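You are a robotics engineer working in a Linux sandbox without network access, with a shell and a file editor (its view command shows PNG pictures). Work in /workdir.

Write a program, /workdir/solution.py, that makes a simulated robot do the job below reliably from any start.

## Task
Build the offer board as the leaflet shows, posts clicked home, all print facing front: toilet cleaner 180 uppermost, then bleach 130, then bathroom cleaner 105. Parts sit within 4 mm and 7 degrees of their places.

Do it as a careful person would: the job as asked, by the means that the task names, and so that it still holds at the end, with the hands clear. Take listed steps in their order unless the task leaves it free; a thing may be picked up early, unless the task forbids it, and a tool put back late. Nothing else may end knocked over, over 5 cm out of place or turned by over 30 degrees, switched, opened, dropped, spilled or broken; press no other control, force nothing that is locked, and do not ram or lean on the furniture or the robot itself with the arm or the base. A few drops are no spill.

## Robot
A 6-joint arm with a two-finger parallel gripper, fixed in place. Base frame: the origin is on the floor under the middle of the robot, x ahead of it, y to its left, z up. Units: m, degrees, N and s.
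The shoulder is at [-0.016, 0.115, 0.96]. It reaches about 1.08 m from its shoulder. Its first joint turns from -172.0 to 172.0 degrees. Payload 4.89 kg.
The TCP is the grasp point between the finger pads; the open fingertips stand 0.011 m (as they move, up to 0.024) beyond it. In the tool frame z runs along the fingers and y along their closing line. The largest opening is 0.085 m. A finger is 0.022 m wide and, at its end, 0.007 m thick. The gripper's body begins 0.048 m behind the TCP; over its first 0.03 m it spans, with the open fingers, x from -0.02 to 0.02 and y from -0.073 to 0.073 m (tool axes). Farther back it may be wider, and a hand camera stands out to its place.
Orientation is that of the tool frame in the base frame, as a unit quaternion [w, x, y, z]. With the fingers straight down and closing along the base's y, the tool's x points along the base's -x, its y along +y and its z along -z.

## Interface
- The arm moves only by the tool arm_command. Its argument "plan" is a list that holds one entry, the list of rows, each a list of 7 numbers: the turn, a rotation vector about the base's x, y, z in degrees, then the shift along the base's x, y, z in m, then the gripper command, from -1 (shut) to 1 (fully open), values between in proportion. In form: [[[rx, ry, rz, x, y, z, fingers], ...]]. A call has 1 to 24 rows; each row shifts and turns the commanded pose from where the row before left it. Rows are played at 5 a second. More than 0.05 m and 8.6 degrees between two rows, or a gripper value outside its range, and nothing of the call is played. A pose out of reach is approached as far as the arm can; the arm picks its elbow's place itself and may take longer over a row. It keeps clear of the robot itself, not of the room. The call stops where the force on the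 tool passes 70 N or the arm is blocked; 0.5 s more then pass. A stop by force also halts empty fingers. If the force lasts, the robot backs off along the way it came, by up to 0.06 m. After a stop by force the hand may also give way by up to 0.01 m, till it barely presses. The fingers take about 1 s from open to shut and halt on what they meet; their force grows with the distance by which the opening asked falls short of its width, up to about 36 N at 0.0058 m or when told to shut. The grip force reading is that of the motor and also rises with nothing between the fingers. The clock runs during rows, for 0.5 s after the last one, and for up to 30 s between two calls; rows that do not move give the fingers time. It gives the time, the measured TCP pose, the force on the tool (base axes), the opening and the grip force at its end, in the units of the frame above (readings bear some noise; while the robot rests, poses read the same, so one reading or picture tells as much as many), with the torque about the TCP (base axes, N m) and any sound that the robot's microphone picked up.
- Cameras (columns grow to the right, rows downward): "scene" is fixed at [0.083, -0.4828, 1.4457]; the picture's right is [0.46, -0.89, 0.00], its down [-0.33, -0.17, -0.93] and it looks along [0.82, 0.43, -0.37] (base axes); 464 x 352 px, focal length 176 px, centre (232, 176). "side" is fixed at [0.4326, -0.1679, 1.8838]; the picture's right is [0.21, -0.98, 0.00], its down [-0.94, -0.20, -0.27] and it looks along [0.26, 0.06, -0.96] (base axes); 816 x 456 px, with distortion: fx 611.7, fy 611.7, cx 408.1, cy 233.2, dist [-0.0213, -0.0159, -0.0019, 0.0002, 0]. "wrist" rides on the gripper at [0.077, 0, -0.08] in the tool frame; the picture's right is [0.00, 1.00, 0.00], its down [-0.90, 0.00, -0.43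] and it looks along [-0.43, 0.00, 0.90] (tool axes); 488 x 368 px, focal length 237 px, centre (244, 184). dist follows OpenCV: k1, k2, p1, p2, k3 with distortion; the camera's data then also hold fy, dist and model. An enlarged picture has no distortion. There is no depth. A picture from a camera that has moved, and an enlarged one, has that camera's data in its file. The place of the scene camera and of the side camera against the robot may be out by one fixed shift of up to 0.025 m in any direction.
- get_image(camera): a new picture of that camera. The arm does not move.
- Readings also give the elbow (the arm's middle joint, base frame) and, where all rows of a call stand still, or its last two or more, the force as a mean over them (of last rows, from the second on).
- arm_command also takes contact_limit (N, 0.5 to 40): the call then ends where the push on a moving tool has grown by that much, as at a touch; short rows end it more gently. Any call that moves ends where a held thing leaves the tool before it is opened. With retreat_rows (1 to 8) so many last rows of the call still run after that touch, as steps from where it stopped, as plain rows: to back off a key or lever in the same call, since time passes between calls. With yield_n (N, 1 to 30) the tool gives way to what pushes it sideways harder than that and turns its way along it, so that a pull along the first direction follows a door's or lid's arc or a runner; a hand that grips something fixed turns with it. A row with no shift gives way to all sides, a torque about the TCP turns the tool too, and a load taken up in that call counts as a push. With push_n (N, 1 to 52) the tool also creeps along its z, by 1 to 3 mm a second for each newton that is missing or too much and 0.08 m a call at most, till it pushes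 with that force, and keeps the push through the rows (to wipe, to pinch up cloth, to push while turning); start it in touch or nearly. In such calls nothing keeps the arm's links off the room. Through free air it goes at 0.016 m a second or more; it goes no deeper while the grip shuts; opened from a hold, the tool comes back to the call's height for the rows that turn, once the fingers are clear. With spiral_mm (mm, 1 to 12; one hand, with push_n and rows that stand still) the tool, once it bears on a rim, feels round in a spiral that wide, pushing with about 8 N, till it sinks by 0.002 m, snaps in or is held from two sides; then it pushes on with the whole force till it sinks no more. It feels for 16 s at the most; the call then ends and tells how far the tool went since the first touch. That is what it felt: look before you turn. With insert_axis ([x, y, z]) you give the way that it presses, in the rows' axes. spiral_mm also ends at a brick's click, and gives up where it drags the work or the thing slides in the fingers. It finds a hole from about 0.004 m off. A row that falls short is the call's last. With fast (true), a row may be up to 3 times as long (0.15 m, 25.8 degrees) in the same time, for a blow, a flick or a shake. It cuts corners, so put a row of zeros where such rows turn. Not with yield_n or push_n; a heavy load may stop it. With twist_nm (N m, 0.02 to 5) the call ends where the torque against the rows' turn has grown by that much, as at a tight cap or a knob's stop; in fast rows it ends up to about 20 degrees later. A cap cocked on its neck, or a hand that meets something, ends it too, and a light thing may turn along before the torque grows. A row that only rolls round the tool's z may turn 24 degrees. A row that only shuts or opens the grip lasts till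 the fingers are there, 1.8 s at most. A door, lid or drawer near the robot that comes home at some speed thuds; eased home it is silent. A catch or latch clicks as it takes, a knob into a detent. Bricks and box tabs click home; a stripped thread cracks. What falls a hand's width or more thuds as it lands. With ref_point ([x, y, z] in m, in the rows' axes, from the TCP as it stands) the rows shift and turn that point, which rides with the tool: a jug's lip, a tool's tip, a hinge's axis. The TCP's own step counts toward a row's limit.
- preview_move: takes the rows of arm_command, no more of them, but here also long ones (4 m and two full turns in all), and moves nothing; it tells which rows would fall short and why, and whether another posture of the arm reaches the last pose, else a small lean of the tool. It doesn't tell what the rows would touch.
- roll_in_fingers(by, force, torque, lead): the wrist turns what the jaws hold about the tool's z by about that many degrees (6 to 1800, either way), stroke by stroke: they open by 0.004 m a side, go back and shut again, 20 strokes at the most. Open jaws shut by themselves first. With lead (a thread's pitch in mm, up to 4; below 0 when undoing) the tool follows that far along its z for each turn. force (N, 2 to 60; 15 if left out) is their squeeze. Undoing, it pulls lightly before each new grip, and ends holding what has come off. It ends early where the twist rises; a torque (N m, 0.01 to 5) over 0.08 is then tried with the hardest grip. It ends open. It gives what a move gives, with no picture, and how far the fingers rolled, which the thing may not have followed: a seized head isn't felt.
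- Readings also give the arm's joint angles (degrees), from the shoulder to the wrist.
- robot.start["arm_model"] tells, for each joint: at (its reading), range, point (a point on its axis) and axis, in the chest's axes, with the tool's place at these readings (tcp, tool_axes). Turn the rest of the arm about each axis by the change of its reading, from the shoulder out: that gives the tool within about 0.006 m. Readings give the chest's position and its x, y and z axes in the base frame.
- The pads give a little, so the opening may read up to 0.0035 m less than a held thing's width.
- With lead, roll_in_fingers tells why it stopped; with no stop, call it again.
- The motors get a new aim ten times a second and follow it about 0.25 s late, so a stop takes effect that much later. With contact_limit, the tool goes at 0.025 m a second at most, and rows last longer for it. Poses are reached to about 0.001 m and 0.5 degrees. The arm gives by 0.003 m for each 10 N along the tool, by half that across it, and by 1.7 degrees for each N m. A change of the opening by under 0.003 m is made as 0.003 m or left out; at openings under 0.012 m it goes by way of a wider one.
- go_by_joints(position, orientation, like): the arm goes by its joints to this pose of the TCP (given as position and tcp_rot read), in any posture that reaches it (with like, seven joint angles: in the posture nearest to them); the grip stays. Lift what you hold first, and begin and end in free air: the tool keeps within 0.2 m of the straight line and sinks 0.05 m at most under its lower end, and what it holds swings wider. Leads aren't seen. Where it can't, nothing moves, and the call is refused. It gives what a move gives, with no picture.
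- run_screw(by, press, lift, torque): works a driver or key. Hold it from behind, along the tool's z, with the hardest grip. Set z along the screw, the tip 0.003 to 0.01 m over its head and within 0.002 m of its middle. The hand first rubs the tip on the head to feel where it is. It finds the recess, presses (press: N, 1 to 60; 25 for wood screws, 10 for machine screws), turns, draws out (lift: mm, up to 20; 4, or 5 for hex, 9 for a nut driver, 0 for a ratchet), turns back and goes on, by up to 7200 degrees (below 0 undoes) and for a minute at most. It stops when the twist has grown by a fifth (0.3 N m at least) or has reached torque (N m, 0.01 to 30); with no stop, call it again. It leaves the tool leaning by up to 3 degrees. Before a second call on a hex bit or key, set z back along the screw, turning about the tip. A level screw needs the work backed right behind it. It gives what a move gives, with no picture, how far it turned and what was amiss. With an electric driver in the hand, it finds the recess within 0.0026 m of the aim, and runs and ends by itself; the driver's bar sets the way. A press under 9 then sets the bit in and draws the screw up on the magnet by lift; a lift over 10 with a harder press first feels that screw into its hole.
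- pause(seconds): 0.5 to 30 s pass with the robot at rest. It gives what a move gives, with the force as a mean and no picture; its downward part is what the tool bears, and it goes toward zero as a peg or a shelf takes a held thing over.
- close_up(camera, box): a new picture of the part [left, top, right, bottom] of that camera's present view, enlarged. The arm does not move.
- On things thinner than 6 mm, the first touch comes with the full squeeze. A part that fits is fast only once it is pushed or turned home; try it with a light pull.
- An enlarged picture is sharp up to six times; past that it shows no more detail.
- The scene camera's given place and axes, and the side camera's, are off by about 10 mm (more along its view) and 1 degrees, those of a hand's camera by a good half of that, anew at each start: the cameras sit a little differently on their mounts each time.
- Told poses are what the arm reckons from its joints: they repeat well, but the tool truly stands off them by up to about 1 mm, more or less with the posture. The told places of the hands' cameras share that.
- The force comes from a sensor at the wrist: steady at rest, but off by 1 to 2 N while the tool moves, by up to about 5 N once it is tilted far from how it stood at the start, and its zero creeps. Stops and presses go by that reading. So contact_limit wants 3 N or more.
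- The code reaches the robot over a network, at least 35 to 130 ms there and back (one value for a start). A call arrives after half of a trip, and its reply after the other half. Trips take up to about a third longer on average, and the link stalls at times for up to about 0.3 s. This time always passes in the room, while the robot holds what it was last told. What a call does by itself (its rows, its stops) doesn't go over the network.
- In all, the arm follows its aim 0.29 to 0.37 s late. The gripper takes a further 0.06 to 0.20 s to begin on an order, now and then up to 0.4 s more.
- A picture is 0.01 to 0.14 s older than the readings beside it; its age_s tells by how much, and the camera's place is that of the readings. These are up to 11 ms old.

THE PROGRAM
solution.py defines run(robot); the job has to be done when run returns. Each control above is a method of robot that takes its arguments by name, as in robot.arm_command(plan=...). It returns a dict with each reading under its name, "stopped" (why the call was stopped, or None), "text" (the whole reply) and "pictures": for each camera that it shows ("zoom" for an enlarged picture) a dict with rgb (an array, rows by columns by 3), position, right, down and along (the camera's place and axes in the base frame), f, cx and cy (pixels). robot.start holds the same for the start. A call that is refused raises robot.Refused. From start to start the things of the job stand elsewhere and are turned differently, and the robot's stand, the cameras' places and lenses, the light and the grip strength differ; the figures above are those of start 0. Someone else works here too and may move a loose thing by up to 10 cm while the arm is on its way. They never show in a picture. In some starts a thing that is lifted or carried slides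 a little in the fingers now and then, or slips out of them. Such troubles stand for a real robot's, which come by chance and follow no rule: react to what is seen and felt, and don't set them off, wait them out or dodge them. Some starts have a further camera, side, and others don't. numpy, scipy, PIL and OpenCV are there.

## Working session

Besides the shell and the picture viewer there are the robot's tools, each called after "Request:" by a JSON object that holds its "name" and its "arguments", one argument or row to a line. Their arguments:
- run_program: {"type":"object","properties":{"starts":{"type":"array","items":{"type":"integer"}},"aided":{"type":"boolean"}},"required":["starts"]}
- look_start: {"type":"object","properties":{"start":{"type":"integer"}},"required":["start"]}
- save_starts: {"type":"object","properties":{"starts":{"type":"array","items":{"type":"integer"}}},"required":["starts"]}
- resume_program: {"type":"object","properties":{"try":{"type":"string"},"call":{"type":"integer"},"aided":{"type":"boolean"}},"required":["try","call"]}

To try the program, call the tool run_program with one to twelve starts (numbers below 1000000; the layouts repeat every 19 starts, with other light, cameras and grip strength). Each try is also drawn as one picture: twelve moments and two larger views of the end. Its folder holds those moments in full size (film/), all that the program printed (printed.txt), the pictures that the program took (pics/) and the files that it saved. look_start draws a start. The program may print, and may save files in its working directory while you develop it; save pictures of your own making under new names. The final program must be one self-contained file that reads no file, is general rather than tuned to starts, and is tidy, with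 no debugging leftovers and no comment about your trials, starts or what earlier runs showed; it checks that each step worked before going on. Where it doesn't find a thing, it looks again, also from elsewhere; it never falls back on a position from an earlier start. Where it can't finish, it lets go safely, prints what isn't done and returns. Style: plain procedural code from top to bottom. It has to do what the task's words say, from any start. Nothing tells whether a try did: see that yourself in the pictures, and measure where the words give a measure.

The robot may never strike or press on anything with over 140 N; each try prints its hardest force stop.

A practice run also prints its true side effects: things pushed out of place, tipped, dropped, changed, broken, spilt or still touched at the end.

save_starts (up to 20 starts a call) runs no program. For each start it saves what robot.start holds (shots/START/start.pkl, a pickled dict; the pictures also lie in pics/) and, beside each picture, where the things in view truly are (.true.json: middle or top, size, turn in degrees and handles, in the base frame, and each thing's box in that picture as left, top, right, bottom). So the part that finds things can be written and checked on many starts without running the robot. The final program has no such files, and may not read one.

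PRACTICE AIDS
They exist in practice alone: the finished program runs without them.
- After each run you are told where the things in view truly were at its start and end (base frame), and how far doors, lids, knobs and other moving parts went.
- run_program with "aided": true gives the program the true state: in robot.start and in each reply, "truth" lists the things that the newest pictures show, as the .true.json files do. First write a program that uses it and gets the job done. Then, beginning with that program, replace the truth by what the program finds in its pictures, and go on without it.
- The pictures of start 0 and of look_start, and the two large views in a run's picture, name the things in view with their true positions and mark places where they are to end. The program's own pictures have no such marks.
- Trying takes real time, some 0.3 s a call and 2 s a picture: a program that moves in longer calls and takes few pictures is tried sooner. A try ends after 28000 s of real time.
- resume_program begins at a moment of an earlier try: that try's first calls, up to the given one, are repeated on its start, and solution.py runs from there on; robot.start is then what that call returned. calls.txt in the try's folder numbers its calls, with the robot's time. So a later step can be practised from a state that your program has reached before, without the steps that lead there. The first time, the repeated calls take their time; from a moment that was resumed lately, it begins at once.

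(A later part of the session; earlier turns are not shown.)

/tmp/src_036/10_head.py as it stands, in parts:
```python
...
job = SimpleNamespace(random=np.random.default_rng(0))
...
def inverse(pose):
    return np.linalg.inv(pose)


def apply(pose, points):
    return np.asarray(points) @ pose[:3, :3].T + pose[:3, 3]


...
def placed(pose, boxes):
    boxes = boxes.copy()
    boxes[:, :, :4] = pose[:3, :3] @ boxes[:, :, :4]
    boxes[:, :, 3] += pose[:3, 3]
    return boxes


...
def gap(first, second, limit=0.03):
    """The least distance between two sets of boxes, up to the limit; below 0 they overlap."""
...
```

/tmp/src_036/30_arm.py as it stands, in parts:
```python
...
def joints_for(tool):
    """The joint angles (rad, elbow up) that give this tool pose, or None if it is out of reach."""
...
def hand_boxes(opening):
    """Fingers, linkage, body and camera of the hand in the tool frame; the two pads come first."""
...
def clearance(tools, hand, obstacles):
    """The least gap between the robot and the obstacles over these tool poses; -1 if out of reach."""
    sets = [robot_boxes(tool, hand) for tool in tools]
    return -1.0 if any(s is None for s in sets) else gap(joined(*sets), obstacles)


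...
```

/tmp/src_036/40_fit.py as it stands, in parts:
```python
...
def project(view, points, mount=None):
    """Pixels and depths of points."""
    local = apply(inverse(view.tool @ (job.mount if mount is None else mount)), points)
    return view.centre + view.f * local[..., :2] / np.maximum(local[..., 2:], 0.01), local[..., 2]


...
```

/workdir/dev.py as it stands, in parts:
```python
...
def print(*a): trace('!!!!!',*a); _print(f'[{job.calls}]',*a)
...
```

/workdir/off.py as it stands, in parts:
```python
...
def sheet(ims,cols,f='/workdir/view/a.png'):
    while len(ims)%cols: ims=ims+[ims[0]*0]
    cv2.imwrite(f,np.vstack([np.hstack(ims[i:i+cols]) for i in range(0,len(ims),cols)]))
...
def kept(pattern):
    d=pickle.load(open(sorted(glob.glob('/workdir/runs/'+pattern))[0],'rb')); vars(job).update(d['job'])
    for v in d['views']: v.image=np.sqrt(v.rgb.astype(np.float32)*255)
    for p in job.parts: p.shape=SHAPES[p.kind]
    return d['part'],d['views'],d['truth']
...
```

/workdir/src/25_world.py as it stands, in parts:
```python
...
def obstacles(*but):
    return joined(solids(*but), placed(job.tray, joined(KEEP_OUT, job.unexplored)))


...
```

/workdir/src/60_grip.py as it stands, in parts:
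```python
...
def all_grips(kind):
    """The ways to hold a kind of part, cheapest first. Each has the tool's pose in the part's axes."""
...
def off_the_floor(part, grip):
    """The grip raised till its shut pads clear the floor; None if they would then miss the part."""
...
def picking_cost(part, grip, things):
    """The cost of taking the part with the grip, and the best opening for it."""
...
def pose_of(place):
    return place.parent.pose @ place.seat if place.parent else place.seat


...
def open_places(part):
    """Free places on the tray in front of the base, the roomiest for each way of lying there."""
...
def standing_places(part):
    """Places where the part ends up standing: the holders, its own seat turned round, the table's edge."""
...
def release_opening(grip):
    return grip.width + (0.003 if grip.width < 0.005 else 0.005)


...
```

```bash
cd /workdir && cat > /tmp/g2.py <<'E'
exec(open('/workdir/off.py').read())
part,views,tr=kept('037_start106/k0383_inspect.pkl')
things=obstacles(part); st=standing_places(part)
print([ (inverse(job.tray)@pose_of(p))[:2,3].round(3).tolist() for p in st[::2]])
for g in all_grips('tile'):
    if (part.pose@g.tool)[2,2]>=0.05 or g.point[2] not in(0.03,0.02): continue
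    g2=off_the_floor(part,g)
    if g2 is None or picking_cost(part,g2,things)[0]==np.inf: continue
    r=[]
    for p in st if g.width<0.01 else open_places(part)[:10]:
        tool=pose_of(p)@g2.tool; hand=hand_boxes(release_opening(g2))
        r.append('ik' if joints_for(tool) is None else f"{gap(placed(tool,hand[:6]),things)*1000:.0f},{gap(placed(tool,hand[6:]),things)*1000:.0f},{clearance([tool],hand[6:],things)*1000:.0f}")
    print(g.width,f"{np.degrees(np.arccos(-(part.pose@g2.tool)[2,2])):.0f} {np.degrees(np.arccos(-tool[2,2])):.0f} cam{(part.pose@g2.tool)[2,0]:.1f}",*r)
E
python /tmp/g2.py
```

```text
[[-0.165, -0.185], [-0.165, -0.359], [-0.117, -0.185], [-0.117, -0.243], [-0.117, -0.359]]
0.004 15 75 cam0.3 ik ik 1,-33,-47 ik ik 11,-33,-33 ik ik 1,-33,-45 ik
0.004 45 135 cam-0.7 ik -24,-64,-67 ik ik ik -24,-64,-107 ik -24,-64,-105 ik ik
0.004 30 120 cam-0.5 ik -16,-92,-112 ik -9,-92,-92 ik -16,-92,-113 ik -16,-92,-112 ik ik
0.004 15 105 cam-0.3 ik ik ik ik ik -6,-54,-89 ik ik ik ik
0.004 0 90 cam0.0 ik ik ik ik ik ik ik ik 1,-48,-1000 ik
0.004 15 75 cam-0.3 ik 1,-22,-22 1,-22,-47 11,4,-19 ik 11,-22,-22 ik 1,-17,-17 1,-17,-45 11,4,-36
0.004 0 90 cam-0.0 ik 1,-24,-24 ik 6,-23,-34 ik 6,-24,-24 ik 1,-23,-23 ik 6,-23,-62
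0.004 15 105 cam0.3 ik -6,-59,-88 ik -2,-59,-75 ik -6,-59,-89 ik -6,-59,-88 ik -2,-59,-94
0.004 30 120 cam0.5 ik -16,-92,-112 ik -9,-92,-92 ik -16,-92,-113 ik -16,-92,-112 ik ik
0.004 45 135 cam0.7 ik -24,-64,-67 ik ik ik -24,-64,-107 ik -24,-64,-105 ik ik
0.004 60 150 cam0.9 ik -19,-60,-63 ik ik ik -19,-60,-103 ik ik ik ik
0.04 30 60 cam-0.5 -11,-7,-7 -11,-7,-7 -11,-9,-9 -11,-27,-27 ik ik -11,-7,-7 -11,-7,-7 -11,-14,-14 -11,-9,-9
0.04 15 75 cam-0.3 -10,-27,-27 -10,-27,-27 ik ik ik ik -10,-27,-27 ik -10,-27,-27 -10,-27,-27
0.04 0 90 cam-0.0 -15,-50,-50 -15,-50,-50 ik ik ik ik ik ik -15,-50,-50 -15,-50,-50
```

```bash
cd /workdir && cat > /tmp/g3.py <<'E'
exec(open('/workdir/off.py').read())
ims=[]
for f in sorted(glob.glob('/workdir/runs/03[67]_*/k*_inspect.pkl')):
    part,views,tr=kept(f[14:])
    if part.kind!='tile' or part.pose is None or part.pose[2,0]<0.9: continue
    print(f[14:],end=' ')
    y,z=np.meshgrid(np.arange(-0.016,0.016,0.0002),np.arange(0.043,-0.003,-0.0002))
    pts=apply(part.pose,np.stack([0*y+0.002,y,z],-1))
    ims.append(np.hstack([cv2.remap(v.rgb[:,:,::-1].copy(),project(v,pts)[0].astype(np.float32),None,cv2.INTER_CUBIC) for v in (views*3)[:3]]))
sheet(ims[:12],3)
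E
python /tmp/g3.py
```

```text
036_start93/k0462_inspect.pkl 037_start100/k0594_inspect.pkl 037_start100/k0607_inspect.pkl 037_start100/k1277_inspect.pkl 037_start100/k1348_inspect.pkl 037_start100/k1362_inspect.pkl 037_start100/k1376_inspect.pkl 037_start100/k1390_inspect.pkl 037_start100/k1409_inspect.pkl 037_start101/k0559_inspect.pkl 037_start101/k0567_inspect.pkl 037_start101/k0575_inspect.pkl 037_start103/k0218_inspect.pkl 037_start103/k0240_inspect.pkl 037_start103/k0677_inspect.pkl 037_start103/k0698_inspect.pkl 037_start103/k0846_inspect.pkl 037_start103/k0870_inspect.pkl 037_start103/k1067_inspect.pkl 037_start103/k1220_inspect.pkl 037_start106/k0709_inspect.pkl 037_start106/k0854_inspect.pkl 037_start107/k0503_inspect.pkl 
```

View /workdir/view/a.png

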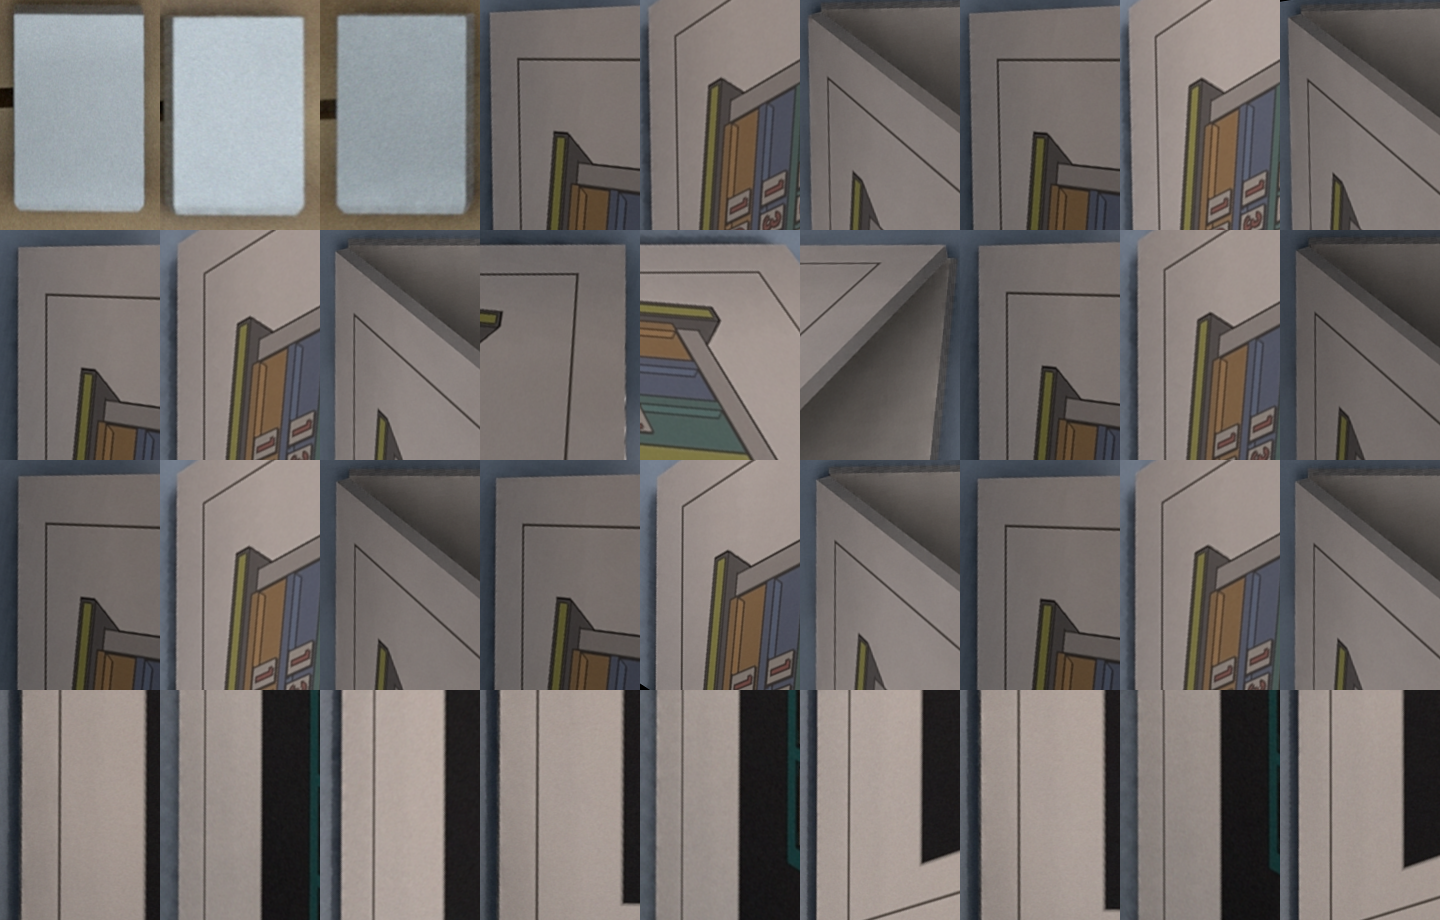

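```bash
cd /workdir && for a in "100 539 596" "101 503 542" "108 54 117"; do set -- $a; awk -F'[][]' -v a=$2 -v b=$3 '$2>=a && $2<=b' runs/037_start$1/log.txt | grep -E "DROP|figure 0|post" | grep -v "bleach\|right post" | cut -c1-230 | sed 's/  */ /g'| head -14; echo; done; cat > /tmp/g4.py <<'E'
exec(open('/workdir/off.py').read())
ims=[]
for k in sys.argv[1:]:
    part,views,tr=kept(k)
    ims+=[v.rgb[:,:,::-1] for v in (views*3)[:3]]
sheet(ims,3)
E
python /tmp/g4.py '037_start100/k054*_search.pkl' '037_start101/k05[01]*_search.pkl' '037_start108/k006*_search.pkl'
```

```text
[539] DROPPED at 7 of 18 [-109.8 -72.6 115.8]
[539] !!!!! figure 0 for the bathroom cleaner: forced drop
[540] ===== figure 0 for the bathroom cleaner LOST
[547] find figure 0 for the bathroom cleaner [0.37/0.01/0, 0.21/-0.01/0, 0.17/-0.04/-0, 0.31/0.04/0, 0.26/0.05/0, 0.24/0.04/0, 0.25/0.05/0, 0.35/0.05/0, 0.34/0.05/0, 0.26/0.10/0, 0.36/0.05/0]
[547] seen figure 0 for the bathroom cleaner LOST
[547] find cap of the left post [0.75/0.84/27]
[547] seen cap of the left post [-93.3 -98.3 -22. ][ 0. -0. -24.7] err[ 0. -1. -1.] tilt 0/0
[560] find figure 0 for the bathroom cleaner [0.32/0.00/0, 0.36/0.00/0, 0.17/-0.05/-0, 0.33/0.23/1, 0.28/0.33/1, 0.34/0.11/1, 0.25/0.32/0, 0.40/0.09/1, 0.39/0.07/0, 0.37/0.24/1, 0.36/0.37/2]
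[560] seen figure 0 for the bathroom cleaner [ 155.5 -199. -18.4][114.1 -19.7 56.9] err[235. 28. -25.] tilt 108/0
[560] find figure 0 for the toilet cleaner [0.53/0.87/11]
[560] seen figure 0 for the toilet cleaner [ -69.8 -301.2 -19.8][-0.3 0.1 0.3] sure err[-0. -0. -0.] tilt 0/0
[560] find cap of the left post [0.77/0.83/38]
[560] seen cap of the left post [-93.4 -97.7 -22. ][ 0. -0. -25.5] err[ 0. -0. -1.] tilt 0/0
[567] find figure 0 for the bathroom cleaner [0.16/0.07/-0, 0.33/0.55/7, 0.35/0.55/7, 0.30/0.32/3, 0.32/0.33/4, 0.34/0.17/2, 0.31/0.18/2, 0.39/0.23/3, 0.35/0.43/6]

[503] DROPPED at 18 of 24 [-21. -71.3 255.3]
[503] !!!!! figure 0 for the toilet cleaner: forced drop
[504] ===== figure 0 for the toilet cleaner LOST
[504] seen figure 0 for the toilet cleaner LOST
[517] find figure 0 for the toilet cleaner [0.34/0.00/0, 0.27/0.00/0, 0.28/0.00/0, 0.34/0.00/0, 0.32/0.00/0, 0.30/0.00/0, 0.29/0.00/0, 0.39/0.00/0, 0.30/0.00/0, 0.27/0.43/1, 0.34/0.63/3, 0.32/0.57/3, 0.33/0.61/3, 0.33/0.57/3, 0.32
[517] seen figure 0 for the toilet cleaner [ 177.9 -424.1 -33.2][-58.5 -44.7 -34.2] err[ 195. -336. -100.] tilt 72/9
[517] find cap of the left post [0.73/0.80/37]
[517] seen cap of the left post [-111.3 -126.1 -22. ][ 0. 0. -122.8] err[-0. -0. -1.] tilt 0/0
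[524] find figure 0 for the toilet cleaner [0.14/0.10/-1, 0.24/0.48/2, 0.27/0.22/2, 0.28/0.21/2, 0.29/0.22/2, 0.26/0.32/2, 0.26/0.33/2, 0.35/0.36/4, 0.27/0.31/2]
[524] inspected figure 0 for the toilet cleaner [ 173.9 -388.3 -28.1][ 34.7 113.9 -118.7] sure err[ 194. -339. -101.] tilt 90/9
[530] find figure 0 for the toilet cleaner [0.29/0.43/4, 0.29/0.50/6, 0.30/0.50/7, 0.28/0.51/6, 0.28/0.50/6, 0.28/0.51/6, 0.27/0.68/8, 0.29/0.50/7, 0.19/0.50/-1]
[530] inspected figure 0 for the toilet cleaner LOST
[530] find figure 0 for the toilet cleaner [0.34/0.63/3, 0.36/0.50/3, 0.33/0.61/3, 0.30/0.50/2, 0.33/0.37/1, 0.51/-0.37/0, 0.38/0.36/2, 0.37/0.38/1]
[536] find figure 0 for the toilet cleaner [0.32/-0.24/0, 0.41/0.40/5, 0.38/0.42/5, 0.37/0.42/4, 0.36/0.42/4, 0.33/0.32/3, 0.34/0.30/2, 0.34/0.28/2, 0.28/0.37/2]

[54] DROPPED at 16 of 18 [ 0.3 111.2 137.7]
[54] !!!!! left post: forced drop
[55] ===== left post LOST
[62] find left post [0.00/0.00/-0, 0.24/0.07/3, 0.49/-0.05/24, 0.18/0.10/-2, 0.20/0.18/0, 0.28/0.03/4, 0.29/0.23/4, 0.27/0.17/3, 0.50/0.07/8, 0.54/-0.08/22]
[62] seen left post [ 56.2 136.9 -29.2][-51.3 -94.1 -93.1]
[69] find left post [0.44/0.00/7, 0.15/0.17/-3, 0.17/0.20/-2, 0.20/-0.15/0, 0.21/0.14/1, 0.52/-0.03/14, 0.35/0.26/11, 0.27/0.27/3, 0.34/0.19/13]
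[69] inspected left post LOST
[69] find left post [0.30/0.40/5, 0.24/0.07/4, 0.17/0.19/-1, 0.22/0.19/1, 0.38/0.22/9, 0.26/0.12/5, 0.29/0.21/6, 0.30/0.06/5]
[82] find left post [0.15/0.01/-4, 0.24/0.22/4, 0.28/0.61/8, 0.36/0.00/13, 0.46/0.08/21, 0.32/0.01/6, 0.28/0.57/7, 0.27/0.63/6, 0.36/0.10/6, 0.24/0.53/4]
[82] seen left post LOST
[82] find figure 0 for the bathroom cleaner [0.63/0.95/22]
[82] seen figure 0 for the bathroom cleaner [-116.5 -185.1 -19.6][-0.2 -1.4 0.1] sure err[0. 0. 0.] tilt 1/0
[82] find figure 0 for the toilet cleaner [0.46/0.85/8]
[82] seen figure 0 for the toilet cleaner [ -69.3 -301.4 -19.4][-0.6 -0.5 0. ] sure err[0. 0. 0.] tilt 1/0
```

View /workdir/view/a.png

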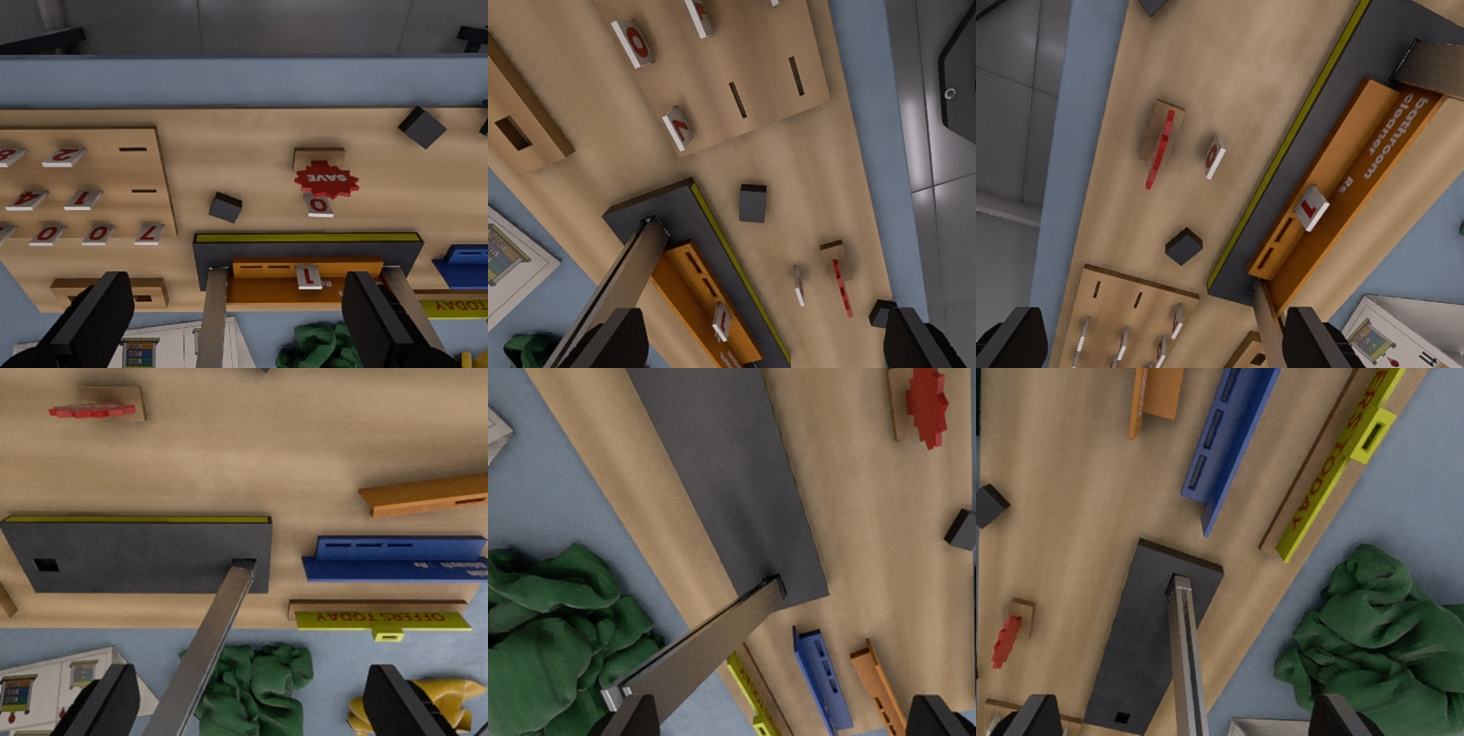

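```bash
cd /workdir && awk -F'[][]' '$2>=575 && $2<=612' runs/037_start101/log.txt | grep -v find | cut -c1-200 | sed 's/  */ /g'| head -20; sed -n '585,597p' runs/037_start101/calls.txt | cut -c1-260; awk -F'[][]' '$2>=147 && $2<=215' runs/037_start100/log.txt | grep -v "find\|press" | cut -c1-200 | sed 's/  */ /g'| head -16; cat > /tmp/g5.py <<'E'
exec(open('/workdir/off.py').read())
ims=[]
for k in sys.argv[1:]:
    part,views,tr=kept(k)
    ims+=[v.rgb[:,:,::-1] for v in (views*3)[:3]]
f=sorted(glob.glob('/workdir/runs/037_start101/film/*'))
sheet(ims,3)
E
python /tmp/g5.py '037_start109/k0171_inspect.pkl' '037_start104/k0121_inspect.pkl'
```

```text
[575] inspected figure 0 for the toilet cleaner [ 171. -422.8 -19. ][ 15.9 -111.8 108.4] sure err[ 191. -373. -92.] tilt 90/9
[581] inspected figure 0 for the toilet cleaner LOST
[589] seen figure 0 for the toilet cleaner [ 175.7 -432.9 -29. ][ 64. -72.5 64. ] err[ 196. -383. -102.] tilt 90/9
[596] !!!!! figure 0 for the toilet cleaner: the hand met something
[597] ===== figure 0 for the toilet cleaner [ 175.7 -432.9 -29. ][ 64. -72.5 64. ] err[ 196. -383. -102.] tilt 90/9
[603] STOPPED stopped in row 5: the arm was blocked (forearm on something outside); the commanded pose is now the measured one
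[603] !!!!! figure 0 for the toilet cleaner: the arm was stopped on its way
[604] ===== figure 0 for the toilet cleaner [ 175.7 -432.9 -29. ][ 64. -72.5 64. ] err[ 196. -383. -102.] tilt 90/9
[611] !!!!! figure 0 for the toilet cleaner: the hand met something
[612] ===== figure 0 for the toilet cleaner [ 175.7 -432.9 -29. ][ 64. -72.5 64. ] err[ 196. -383. -102.] tilt 90/9
585 1522.0 s arm_command
586 1522.1 s close_up
587 1527.8 s arm_command
588 1529.0 s arm_command
589 1529.1 s close_up
590 1535.2 s arm_command
591 1535.3 s close_up
592 1540.0 s arm_command
593 1540.1 s close_up
594 1545.8 s arm_command
595 1547.6 s arm_command
596 1549.5 s arm_command
597 1550.7 s arm_command
[147] inspected bathroom cleaner panel [-103.8 286.3 -20. ][-0.1 90. 0.1] sure err[ 1. 0. -1.] tilt 90/90
[147] move bathroom cleaner panel [-103.8 286.3 -20. ][-0.1 90. 0.1] sure err[ 1. 0. -1.] tilt 90/90 9.31 [-43.5 0. 5. ][-69.3 69.3 -69.3] to [-217.8 -200. -30.1][-0. 27. 0.]
[150] before grip 0.769 0.873 31.1 [ 0.1 0.3 -0.1][ 0.1 0.1 -0. ] other 31.2 [ 0.1 0.3 -0.1][ 0.1 0.1 -0. ]
[152] gripped 0.0108 [-0.1 -0.6 -0.6] [-0.3 -0.2 0.7][-0.1 -0.2 -0. ]
[154] in hand 0.763 18.5 [-0.3 -0.1 -0.4][-0.2 0.4 -0.1] 0.764 18.5 [-0.3 -0.1 -0.4][-0.2 0.4 -0.2]
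[158] in hand 0.785 19.4 [-0.9 -0.4 -0.6][ 0.1 0.4 -0.4] 0.802 20.1 [-1.6 -0.1 -0.6][0.1 0.4 0.5]
[160] down [-14.6 -0.8 27.3][ 0.1 0.2 -0.2] [ 0.5 -0.1 0.8]
[180] in hand 0.778 19.1 [-0.6 0. -0.1][-0. 0.1 0. ] 0.803 20.1 [-1.4 0.3 -0.1][-0. 0.1 0.9]
[182] down [-15. -0.4 27.8][ 0.1 0.3 -0.2] [-0.4 -0.2 -0.2]
[202] in hand 0.791 19.7 [-0.5 0.1 -0. ][0. 0. 0.] 0.797 19.9 [-0.8 0.2 -0. ][-0. 0.1 0.3]
[204] down [-13.9 -0.3 28.4][ 0.1 0.4 -0.2] [ 0.2 0.3 -0.2]
```

View /workdir/view/a.png

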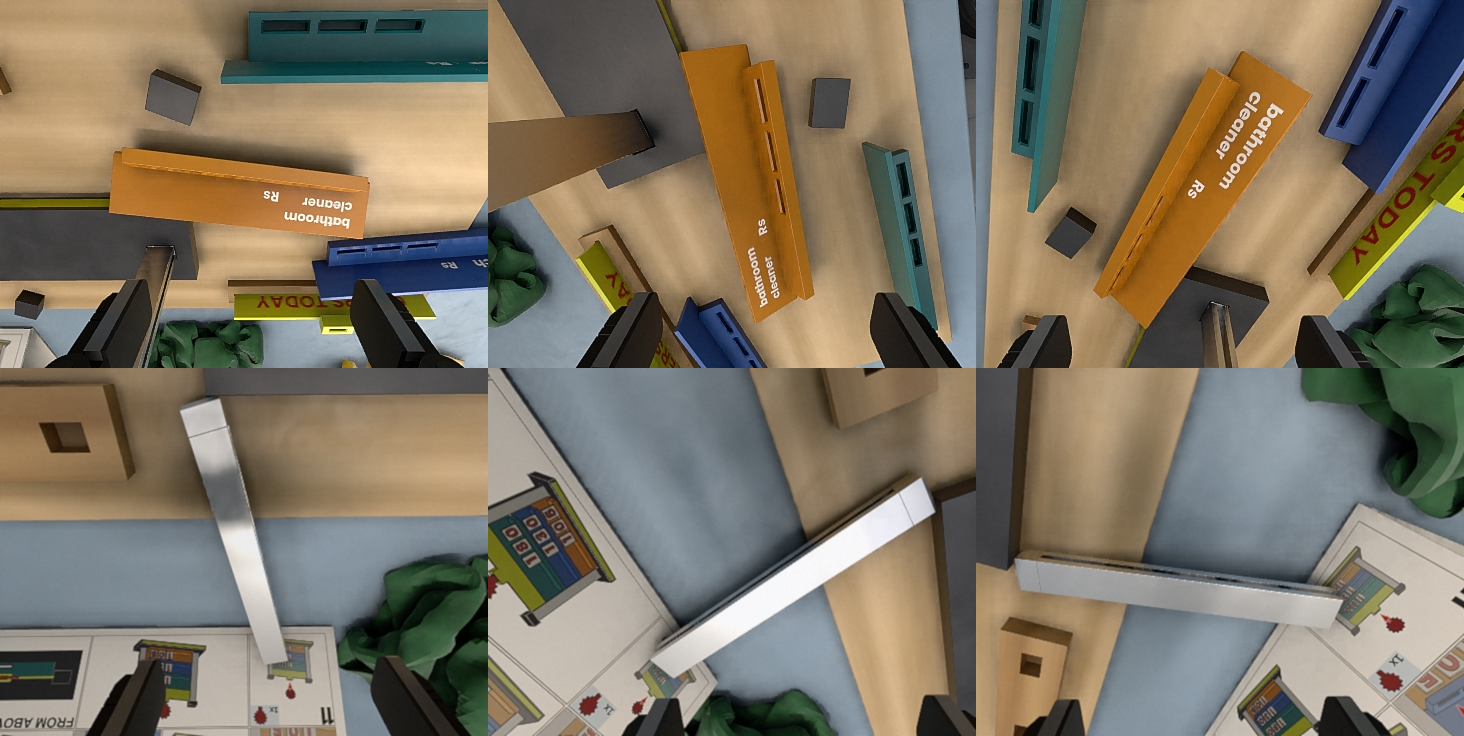

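```bash
cd /workdir && ls && wc -l src/* && cat src/10_head* src/20_shapes* src/25_world*
```

```text
__pycache__
build.sh
cal0.npy
dev.py
ed.py
exp.py
lg.sh
lib0.py
log.sh
main0.py
main1.py
meas.py
mont.py
off.py
orth.py
pics
runs
shots
solution.py
src
start0
view
  121 src/10_head.py
  107 src/20_shapes.py
  111 src/25_world.py
  155 src/30_arm.py
  120 src/35_route.py
  155 src/40_fit.py
   19 src/45_calibrate.py
  302 src/50_find.py
  191 src/55_survey.py
  198 src/60_grip.py
  256 src/70_handle.py
  121 src/75_figures.py
  149 src/80_main.py
 2005 total
"""Builds the offer board of the leaflet: posts, three priced panels, header, caps and star.

Every part is found and measured with the wrist camera, by fitting its known shape to the
pictures. Poses are 4 x 4 matrices. A part's own axes are those it has in the finished board
(x to the back, y to the left, z up), with the origin in the middle of its lower edge.
"""
from contextlib import suppress
from functools import cache
from itertools import groupby, product
from types import SimpleNamespace

import cv2
import numpy as np
from scipy.ndimage import gaussian_filter1d, map_coordinates
from scipy.optimize import least_squares
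from scipy.spatial.transform import Rotation

job = SimpleNamespace(random=np.random.default_rng(0))


class Setback(Exception):
    """A step did not work; the text says why."""


class Missing(Setback):
    """A part was looked for everywhere, in vain."""


# ---------------------------------------------------------------- poses and boxes

def shift(x=0.0, y=0.0, z=0.0):
    pose = np.eye(4)
    pose[:3, 3] = x, y, z
    return pose


def turn(x=0.0, y=0.0, z=0.0):
    """The pose of a rotation vector in degrees."""
    pose = np.eye(4)
    pose[:3, :3] = Rotation.from_rotvec([x, y, z], degrees=True).as_matrix()
    return pose


def inverse(pose):
    return np.linalg.inv(pose)


def apply(pose, points):
    return np.asarray(points) @ pose[:3, :3].T + pose[:3, 3]


def turn_between(a, b):
    """The rotation vector (degrees, base axes) that takes pose a to pose b."""
    return Rotation.from_matrix(b[:3, :3] @ a[:3, :3].T).as_rotvec(degrees=True)


def distance(a, b):
    return float(np.linalg.norm(a[:3, 3] - b[:3, 3]))


def angle(a, b):
    return float(np.linalg.norm(turn_between(a, b)))


def nudged(pose, step):
    """The pose moved in its own axes by three shifts (m) and three turns (rad)."""
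    return pose @ shift(*step[:3]) @ turn(*np.degrees(step[3:]))


def box(x0, x1, y0, y1, z0, z1):
    """A set of one box. Each box is a 3 x 5 array: its axes, its middle, its half sizes."""
    low, high = np.array([x0, y0, z0]), np.array([x1, y1, z1])
    return np.c_[np.eye(3), (low + high) / 2, np.abs(high - low) / 2][None]


def joined(*sets):
    return np.concatenate([np.zeros((0, 3, 5)), *sets])


def placed(pose, boxes):
    boxes = boxes.copy()
    boxes[:, :, :4] = pose[:3, :3] @ boxes[:, :, :4]
    boxes[:, :, 3] += pose[:3, 3]
    return boxes


def corners(boxes):
    signs = np.array([[x, y, z] for x in (-1, 1) for y in (-1, 1) for z in (-1, 1)])
    return np.einsum("nij,nkj->nki", boxes[:, :, :3], signs * boxes[:, None, :, 4]) + boxes[:, None, :, 3]


def gap(first, second, limit=0.03):
    """The least distance between two sets of boxes, up to the limit; below 0 they overlap."""
    reach = [np.einsum("nij,nj->ni", np.abs(s[:, :, :3]), s[:, :, 4]) for s in (first, second)]
    apart = np.abs(first[:, None, :, 3] - second[None, :, :, 3]) - reach[0][:, None] - reach[1][None]
    i, j = np.nonzero(apart.max(2) < limit)
    if not len(i):
        return limit
    a, b = first[i], second[j]
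    axes_a, axes_b = a[:, :, :3].transpose(0, 2, 1), b[:, :, :3].transpose(0, 2, 1)
    crossed = np.cross(axes_a[:, :, None], axes_b[:, None]).reshape(-1, 9, 3)
    crossed /= np.maximum(np.linalg.norm(crossed, axis=2, keepdims=True), 1e-6)
    axes = np.concatenate([axes_a, axes_b, crossed], 1)
    free = np.abs(axes @ (a[:, :, 3:4] - b[:, :, 3:4]))
    for s in (a, b):
        free -= np.abs(axes @ s[:, :, :3]) @ s[:, :, 4:]
    free[np.linalg.norm(axes, axis=2) < 0.5] = -1.0
    return min(limit, float(free.max(1).min()))


def hidden(eye, points, boxes):
    """Which of the points some box hides from the eye."""
    start = np.einsum("nij,ni->nj", boxes[:, :, :3], eye - boxes[:, :, 3])[:, None]
    way = (points - eye) @ boxes[:, :, :3]
    way[np.abs(way) < 1e-9] = 1e-9
    half = np.maximum(boxes[:, None, :, 4] - 0.0002, 0)
    a, b = (-half - start) / way, (half - start) / way
    enter, leave = np.minimum(a, b).max(2), np.maximum(a, b).min(2)
    return ((enter < leave) & (enter < 1) & (leave > 0)).any(0)


# ---------------------------------------------------------------- the kit

def outline(points):
    points = np.array(points, float)
    return np.stack([points, np.roll(points, -1, 0)], 1)


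def level_outline(half_x, half_y, z, x=0.0, y=0.0):
    return outline([(x + i * half_x, y + j * half_y, z) for i, j in ((-1, -1), (1, -1), (1, 1), (-1, 1))])


def box_edges(boxes):
    pairs = [(i, i | bit) for i in range(8) for bit in (1, 2, 4) if not i & bit]
    return corners(boxes)[:, pairs].reshape(-1, 2, 3)


def shape(boxes, *edges):
    """Solid boxes, which hide and collide, and the edges that show in pictures."""
    points = corners(boxes).reshape(-1, 3)
    return SimpleNamespace(boxes=boxes, edges=np.concatenate(edges), middle=(points.min(0) + points.max(0)) / 2,
                           size=np.linalg.norm(np.ptp(points, axis=0)))


OFFERS = [("bathroom cleaner", "orange", "105"), ("bleach", "blue", "130"), ("toilet cleaner", "teal", "180")]
POST_Y = (0.111, -0.111)
POST_LENGTH = 0.2155
SOCKET_DEPTH = 0.015
PANEL_HEIGHT = 0.05
SLOT_X, SLOT_Y = -0.0206, (-0.002, -0.036, -0.070)
LEDGE_TOP, SLOT_FLOOR = 0.010, 0.003
HEADER_TOP, STAR_DEPTH = 0.053, 0.012
CAP_DEPTH = 0.01


def base_shape():
    """The base, with its origin on top, midway between the sockets."""
    slab = box(-0.05, 0.04, -0.14, 0.14, -0.0195, 0)
    stripe = outline([(-0.0502, 0.1355 * i, z) for i, z in ((-1, -0.0037), (1, -0.0037), (1, -0.0167), (-1, -0.0167))])
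    return shape(slab, box_edges(slab), stripe, *[level_outline(0.0093, 0.0133, 0, y=y) for y in POST_Y])


def post_shape():
    bar = box(-0.008, 0.008, -0.012, 0.012, 0, POST_LENGTH)
    grooves = box_edges(box(-0.0023, 0.0023, -0.012, 0.012, 0.02, POST_LENGTH - 0.005))
    return shape(bar, [e for e in box_edges(bar) if e[:, 2].min() < 0.1],
                 [e for e in grooves if e[0, 2] != e[1, 2]], level_outline(0.0028, 0.0011, POST_LENGTH),
                 *[level_outline(0.00165, 0.012, POST_LENGTH, x=x) for x in (-0.00635, 0.00635)])


def panel_shape():
    boxes = joined(box(-0.002, 0.002, -0.1075, 0.1075, 0, PANEL_HEIGHT),
                   box(-0.028, -0.002, -0.092, 0.092, 0, LEDGE_TOP))
    return shape(boxes, box_edges(boxes), *[level_outline(0.0035, 0.0147, LEDGE_TOP, SLOT_X, y) for y in SLOT_Y])


def header_shape():
    boxes = joined(box(-0.002, 0.002, -0.1075, 0.1075, 0, 0.04), box(-0.007, 0.007, -0.016, 0.016, 0.039, HEADER_TOP))
    return shape(boxes, box_edges(boxes), level_outline(0.0035, 0.0095, HEADER_TOP))


def tile_shape():
    plate = box(-0.002, 0.002, -0.013, 0.013, 0, 0.04)
    return shape(plate, box_edges(plate))


def cap_shape():
    block = box(-0.012, 0.012, -0.016, 0.016, 0, 0.016)
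    return shape(block, box_edges(block), level_outline(0.0095, 0.0135, 0))


def star_shape():
    square = box(-0.002, 0.002, -0.0208, 0.0208, -0.0208, 0.0208)
    boxes = joined(*[placed(shift(z=0.044) @ turn(x=a), square) for a in (15, 45, 75)],
                   box(-0.002, 0.002, -0.008, 0.008, 0, 0.03))
    rim = [((0.024 if k % 2 else 0.03) * np.sin(k * np.pi / 12),
            0.044 + (0.024 if k % 2 else 0.03) * np.cos(k * np.pi / 12)) for k in range(-10, 11)]
    rim += [(0.008, 0.0205), (0.008, 0.0), (-0.008, 0.0), (-0.008, 0.0205)]
    return shape(boxes, *[outline([(x, y, z) for y, z in rim]) for x in (-0.002, 0.002)],
                 [[(-0.002, y, z), (0.002, y, z)] for y, z in rim])


SHAPES = {"base": base_shape(), "post": post_shape(), "panel": panel_shape(), "header": header_shape(),
          "tile": tile_shape(), "cap": cap_shape(), "star": star_shape()}
# The turns that lay each kind on a side, and those that leave its outline the same.
RESTS = {"post": [turn(), turn(y=90), turn(x=90)], "panel": [turn(), turn(y=90), turn(y=-123)],
         "header": [turn(), turn(y=83), turn(y=97)], "tile": [turn(), turn(y=90), turn(x=90)],
         "cap": [turn(), turn(y=90), turn(x=90)], "star": [turn(), turn(y=90)]}
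FLIPS = [turn(x=180), turn(y=180), turn(z=180)]
LOOKALIKES = {"post": FLIPS[:1], "cap": FLIPS[:1], "header": FLIPS[2:], "star": FLIPS[2:], "tile": FLIPS, "panel": FLIPS}
# The printed field on the front of a part: half its width, its lower and its upper end.
PRINT_FIELDS = {"tile": (0.0115, 0.01, 0.038), "header": (0.08, 0.012, 0.032), "star": (0.019, 0.036, 0.052)}
DIGITS = dict(zip("01234578", np.array([[[dot == "#" for dot in cell] for cell in row.split()] for row in """
    ...####... ...####... ...####... ...####... .....###.. .#######.. .########. ...####...
    ..######.. ...####... ..######.. ..######.. ....####.. .#######.. .########. ..######..
    .###..###. ....###... .###..###. ..##..###. ....####.. .###...... ......##.. .###..###.
    .##....##. ....###... ..#...###. ......###. ...#####.. .###...... ......##.. .###..###.
    .##....##. ....###... ......###. .....###.. ..###.##.. .#######.. .....###.. ..######..
    .##....##. ....###... .....###.. ....####.. ..##..##.. .########. .....##... ..######..
    .##....##. ....###... .....###.. ....####.. .###..##.. .###..###. ....###... .###..###.
    .##....##. ....###... ....###... ......###. ####.####. ......###. ....##.... .###..###.
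    .###..###. ....###... ..####.... ..#...###. #########. ..#...###. ...###.... .###..###.
    .########. ....###... .######... .###..###. .########. .########. ...###.... .########.
    ..######.. ....###... .########. ..######.. ......##.. ..######.. ...##..... ..######..
    ...####... ....###... .########. ...####... ......##.. ...####... ...##..... ...####...
    """.strip().splitlines()], np.float32).transpose(1, 0, 2)))


# ---------------------------------------------------------------- what stands where

# The table, the tray and its holders, in axes that lie on top of the base as it comes on the tray.
TRAY_TOP, TABLE_TOP = -0.022, -0.031
TABLE = box(-0.237, 0.5, -0.62, 0.62, -0.1, TABLE_TOP)
TRAY = joined(box(-0.2, 0.12, -0.41, 0.41, TABLE_TOP, TRAY_TOP), box(-0.185, -0.049, -0.385, -0.16, TRAY_TOP, -0.013),
              box(-0.162, -0.138, -0.025, 0.025, TRAY_TOP, -0.013), box(0.066, 0.094, 0.17, 0.4, TRAY_TOP, -0.012),
              box(0.035, 0.085, -0.3475, -0.1975, TRAY_TOP, -0.005))
# Room that the arm keeps out of: the cloths and the leaflet behind the tray, and beyond the table's ends.
KEEP_OUT = joined(box(0.17, 0.5, -0.6, 0.6, -0.031, 0.05),
                  placed(shift(0.165, 0, -0.031) @ turn(y=24), box(0, 0.2, -0.56, -0.07, 0, 0.31)),
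                  box(-0.237, 0.5, -0.9, -0.66, -0.1, 1), box(-0.237, 0.5, 0.72, 0.9, -0.1, 0.3))
HOLDERS = {"post": [shift(0.06, y, -0.02) for y in (-0.225, -0.32)],
           "tile": [shift(x, y, -0.02) for x in (-0.165, -0.117, -0.069) for y in (-0.185, -0.243, -0.301, -0.359)],
           "header": [shift(0.08, 0.285, -0.02)], "star": [shift(-0.15, 0, -0.02)], "panel": [], "cap": []}
# The slots in the holders: half their sizes in x and y, and their depth.
HOLDER_SLOTS = {"post": (0.0082, 0.0122, 0.015), "tile": (0.0021, 0.0135, 0.007), "header": (0.0021, 0.108, 0.008),
                "star": (0.0021, 0.0085, 0.007)}


def new_part(name, kind, colour, parent=None, seat=None, entry=0.0, digit=None):
    """A part ends at its seat in the parent's axes, which lies by entry under where it first touches."""
    part = SimpleNamespace(name=name, kind=kind, colour=colour, shape=SHAPES[kind], parent=parent, seat=seat,
                           entry=entry, digit=digit, pose=None, last_seen=None, sure=False, home=False,
                           clicked=False)
    job.parts.append(part)
    return part


def list_parts():
    """The base, the parts in the order of the leaflet, and the spare figures."""
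    job.parts = []
    base = job.base = new_part("base", "base", "dark")
    posts = [new_part(f"{side} post", "post", "grey", base, shift(0, y, -SOCKET_DEPTH), SOCKET_DEPTH)
             for side, y in zip(("left", "right"), POST_Y)]
    post_top = POST_LENGTH - SOCKET_DEPTH
    for row, (name, colour, price) in enumerate(OFFERS):
        level = row * PANEL_HEIGHT
        panel = new_part(f"{name} panel", "panel", colour, base, shift(z=level), post_top - level)
        for digit, y in zip(price, SLOT_Y):
            new_part(f"figure {digit} for the {name}", "tile", "white", panel, shift(SLOT_X, y, SLOT_FLOOR),
                     LEDGE_TOP - SLOT_FLOOR, digit)
    level = len(OFFERS) * PANEL_HEIGHT
    header = new_part("header", "header", "yellow", base, shift(z=level), post_top - level)
    for post in posts:
        new_part(f"cap of the {post.name}", "cap", "dark", post, shift(z=POST_LENGTH - CAP_DEPTH), CAP_DEPTH)
    new_part("star", "star", "red", header, shift(z=HEADER_TOP - STAR_DEPTH), STAR_DEPTH)
    for digit in DIGITS:
        if not any(digit in price for _, _, price in OFFERS):
            new_part(f"spare figure {digit}", "tile", "white", digit=digit)


def move_part(part, pose):
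    """Corrects the pose of a part, and that of all that is built onto it."""
    for child in job.parts:
        if child.parent is part and child.home:
            move_part(child, pose @ inverse(part.pose) @ child.pose)
    part.pose = pose


def lose(part, pose):
    part.pose, part.last_seen, part.sure, part.home = None, middle_of(part, pose), False, False


def ancestors(part):
    return [part.parent, *ancestors(part.parent)] if part.parent else []


def goal_of(part):
    parent = part.parent
    return (parent.pose if parent.home else goal_of(parent)) @ part.seat


def middle_of(part, pose):
    return apply(pose, part.shape.middle)


def points_of(part, pose):
    return corners(placed(pose, part.shape.boxes)).reshape(-1, 3)


def known_parts(*but):
    """All parts that have been found, but for these and the one in the hand."""
    return [part for part in job.parts if part.pose is not None and not any(part is p for p in (job.held, *but))]


def part_boxes(*but):
    return joined(*[placed(part.pose, part.shape.boxes) for part in known_parts(*but)])


def floors():
    """The level things on which a part can lie."""
    base = [] if job.base.pose is None else [placed(job.base.pose, job.base.shape.boxes)]
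    return joined(placed(job.tray, TABLE), placed(job.tray, TRAY), *base)


def solids(*but):
    return joined(placed(job.tray, joined(TABLE, TRAY)), part_boxes(*but))


def obstacles(*but):
    return joined(solids(*but), placed(job.tray, joined(KEEP_OUT, job.unexplored)))


def level_at(points):
    """The height of the floor under each point."""
    level = np.full(points.shape[:-1], floors()[0, 2, 3] + TABLE[0, 2, 4])
    for floor in floors():
        over = np.all(np.abs((points - floor[:, 3]) @ floor[:, :2]) < floor[:2, 4], -1)
        level = np.where(over, np.maximum(level, floor[2, 3] + floor[2, 4]), level)
    return level
```

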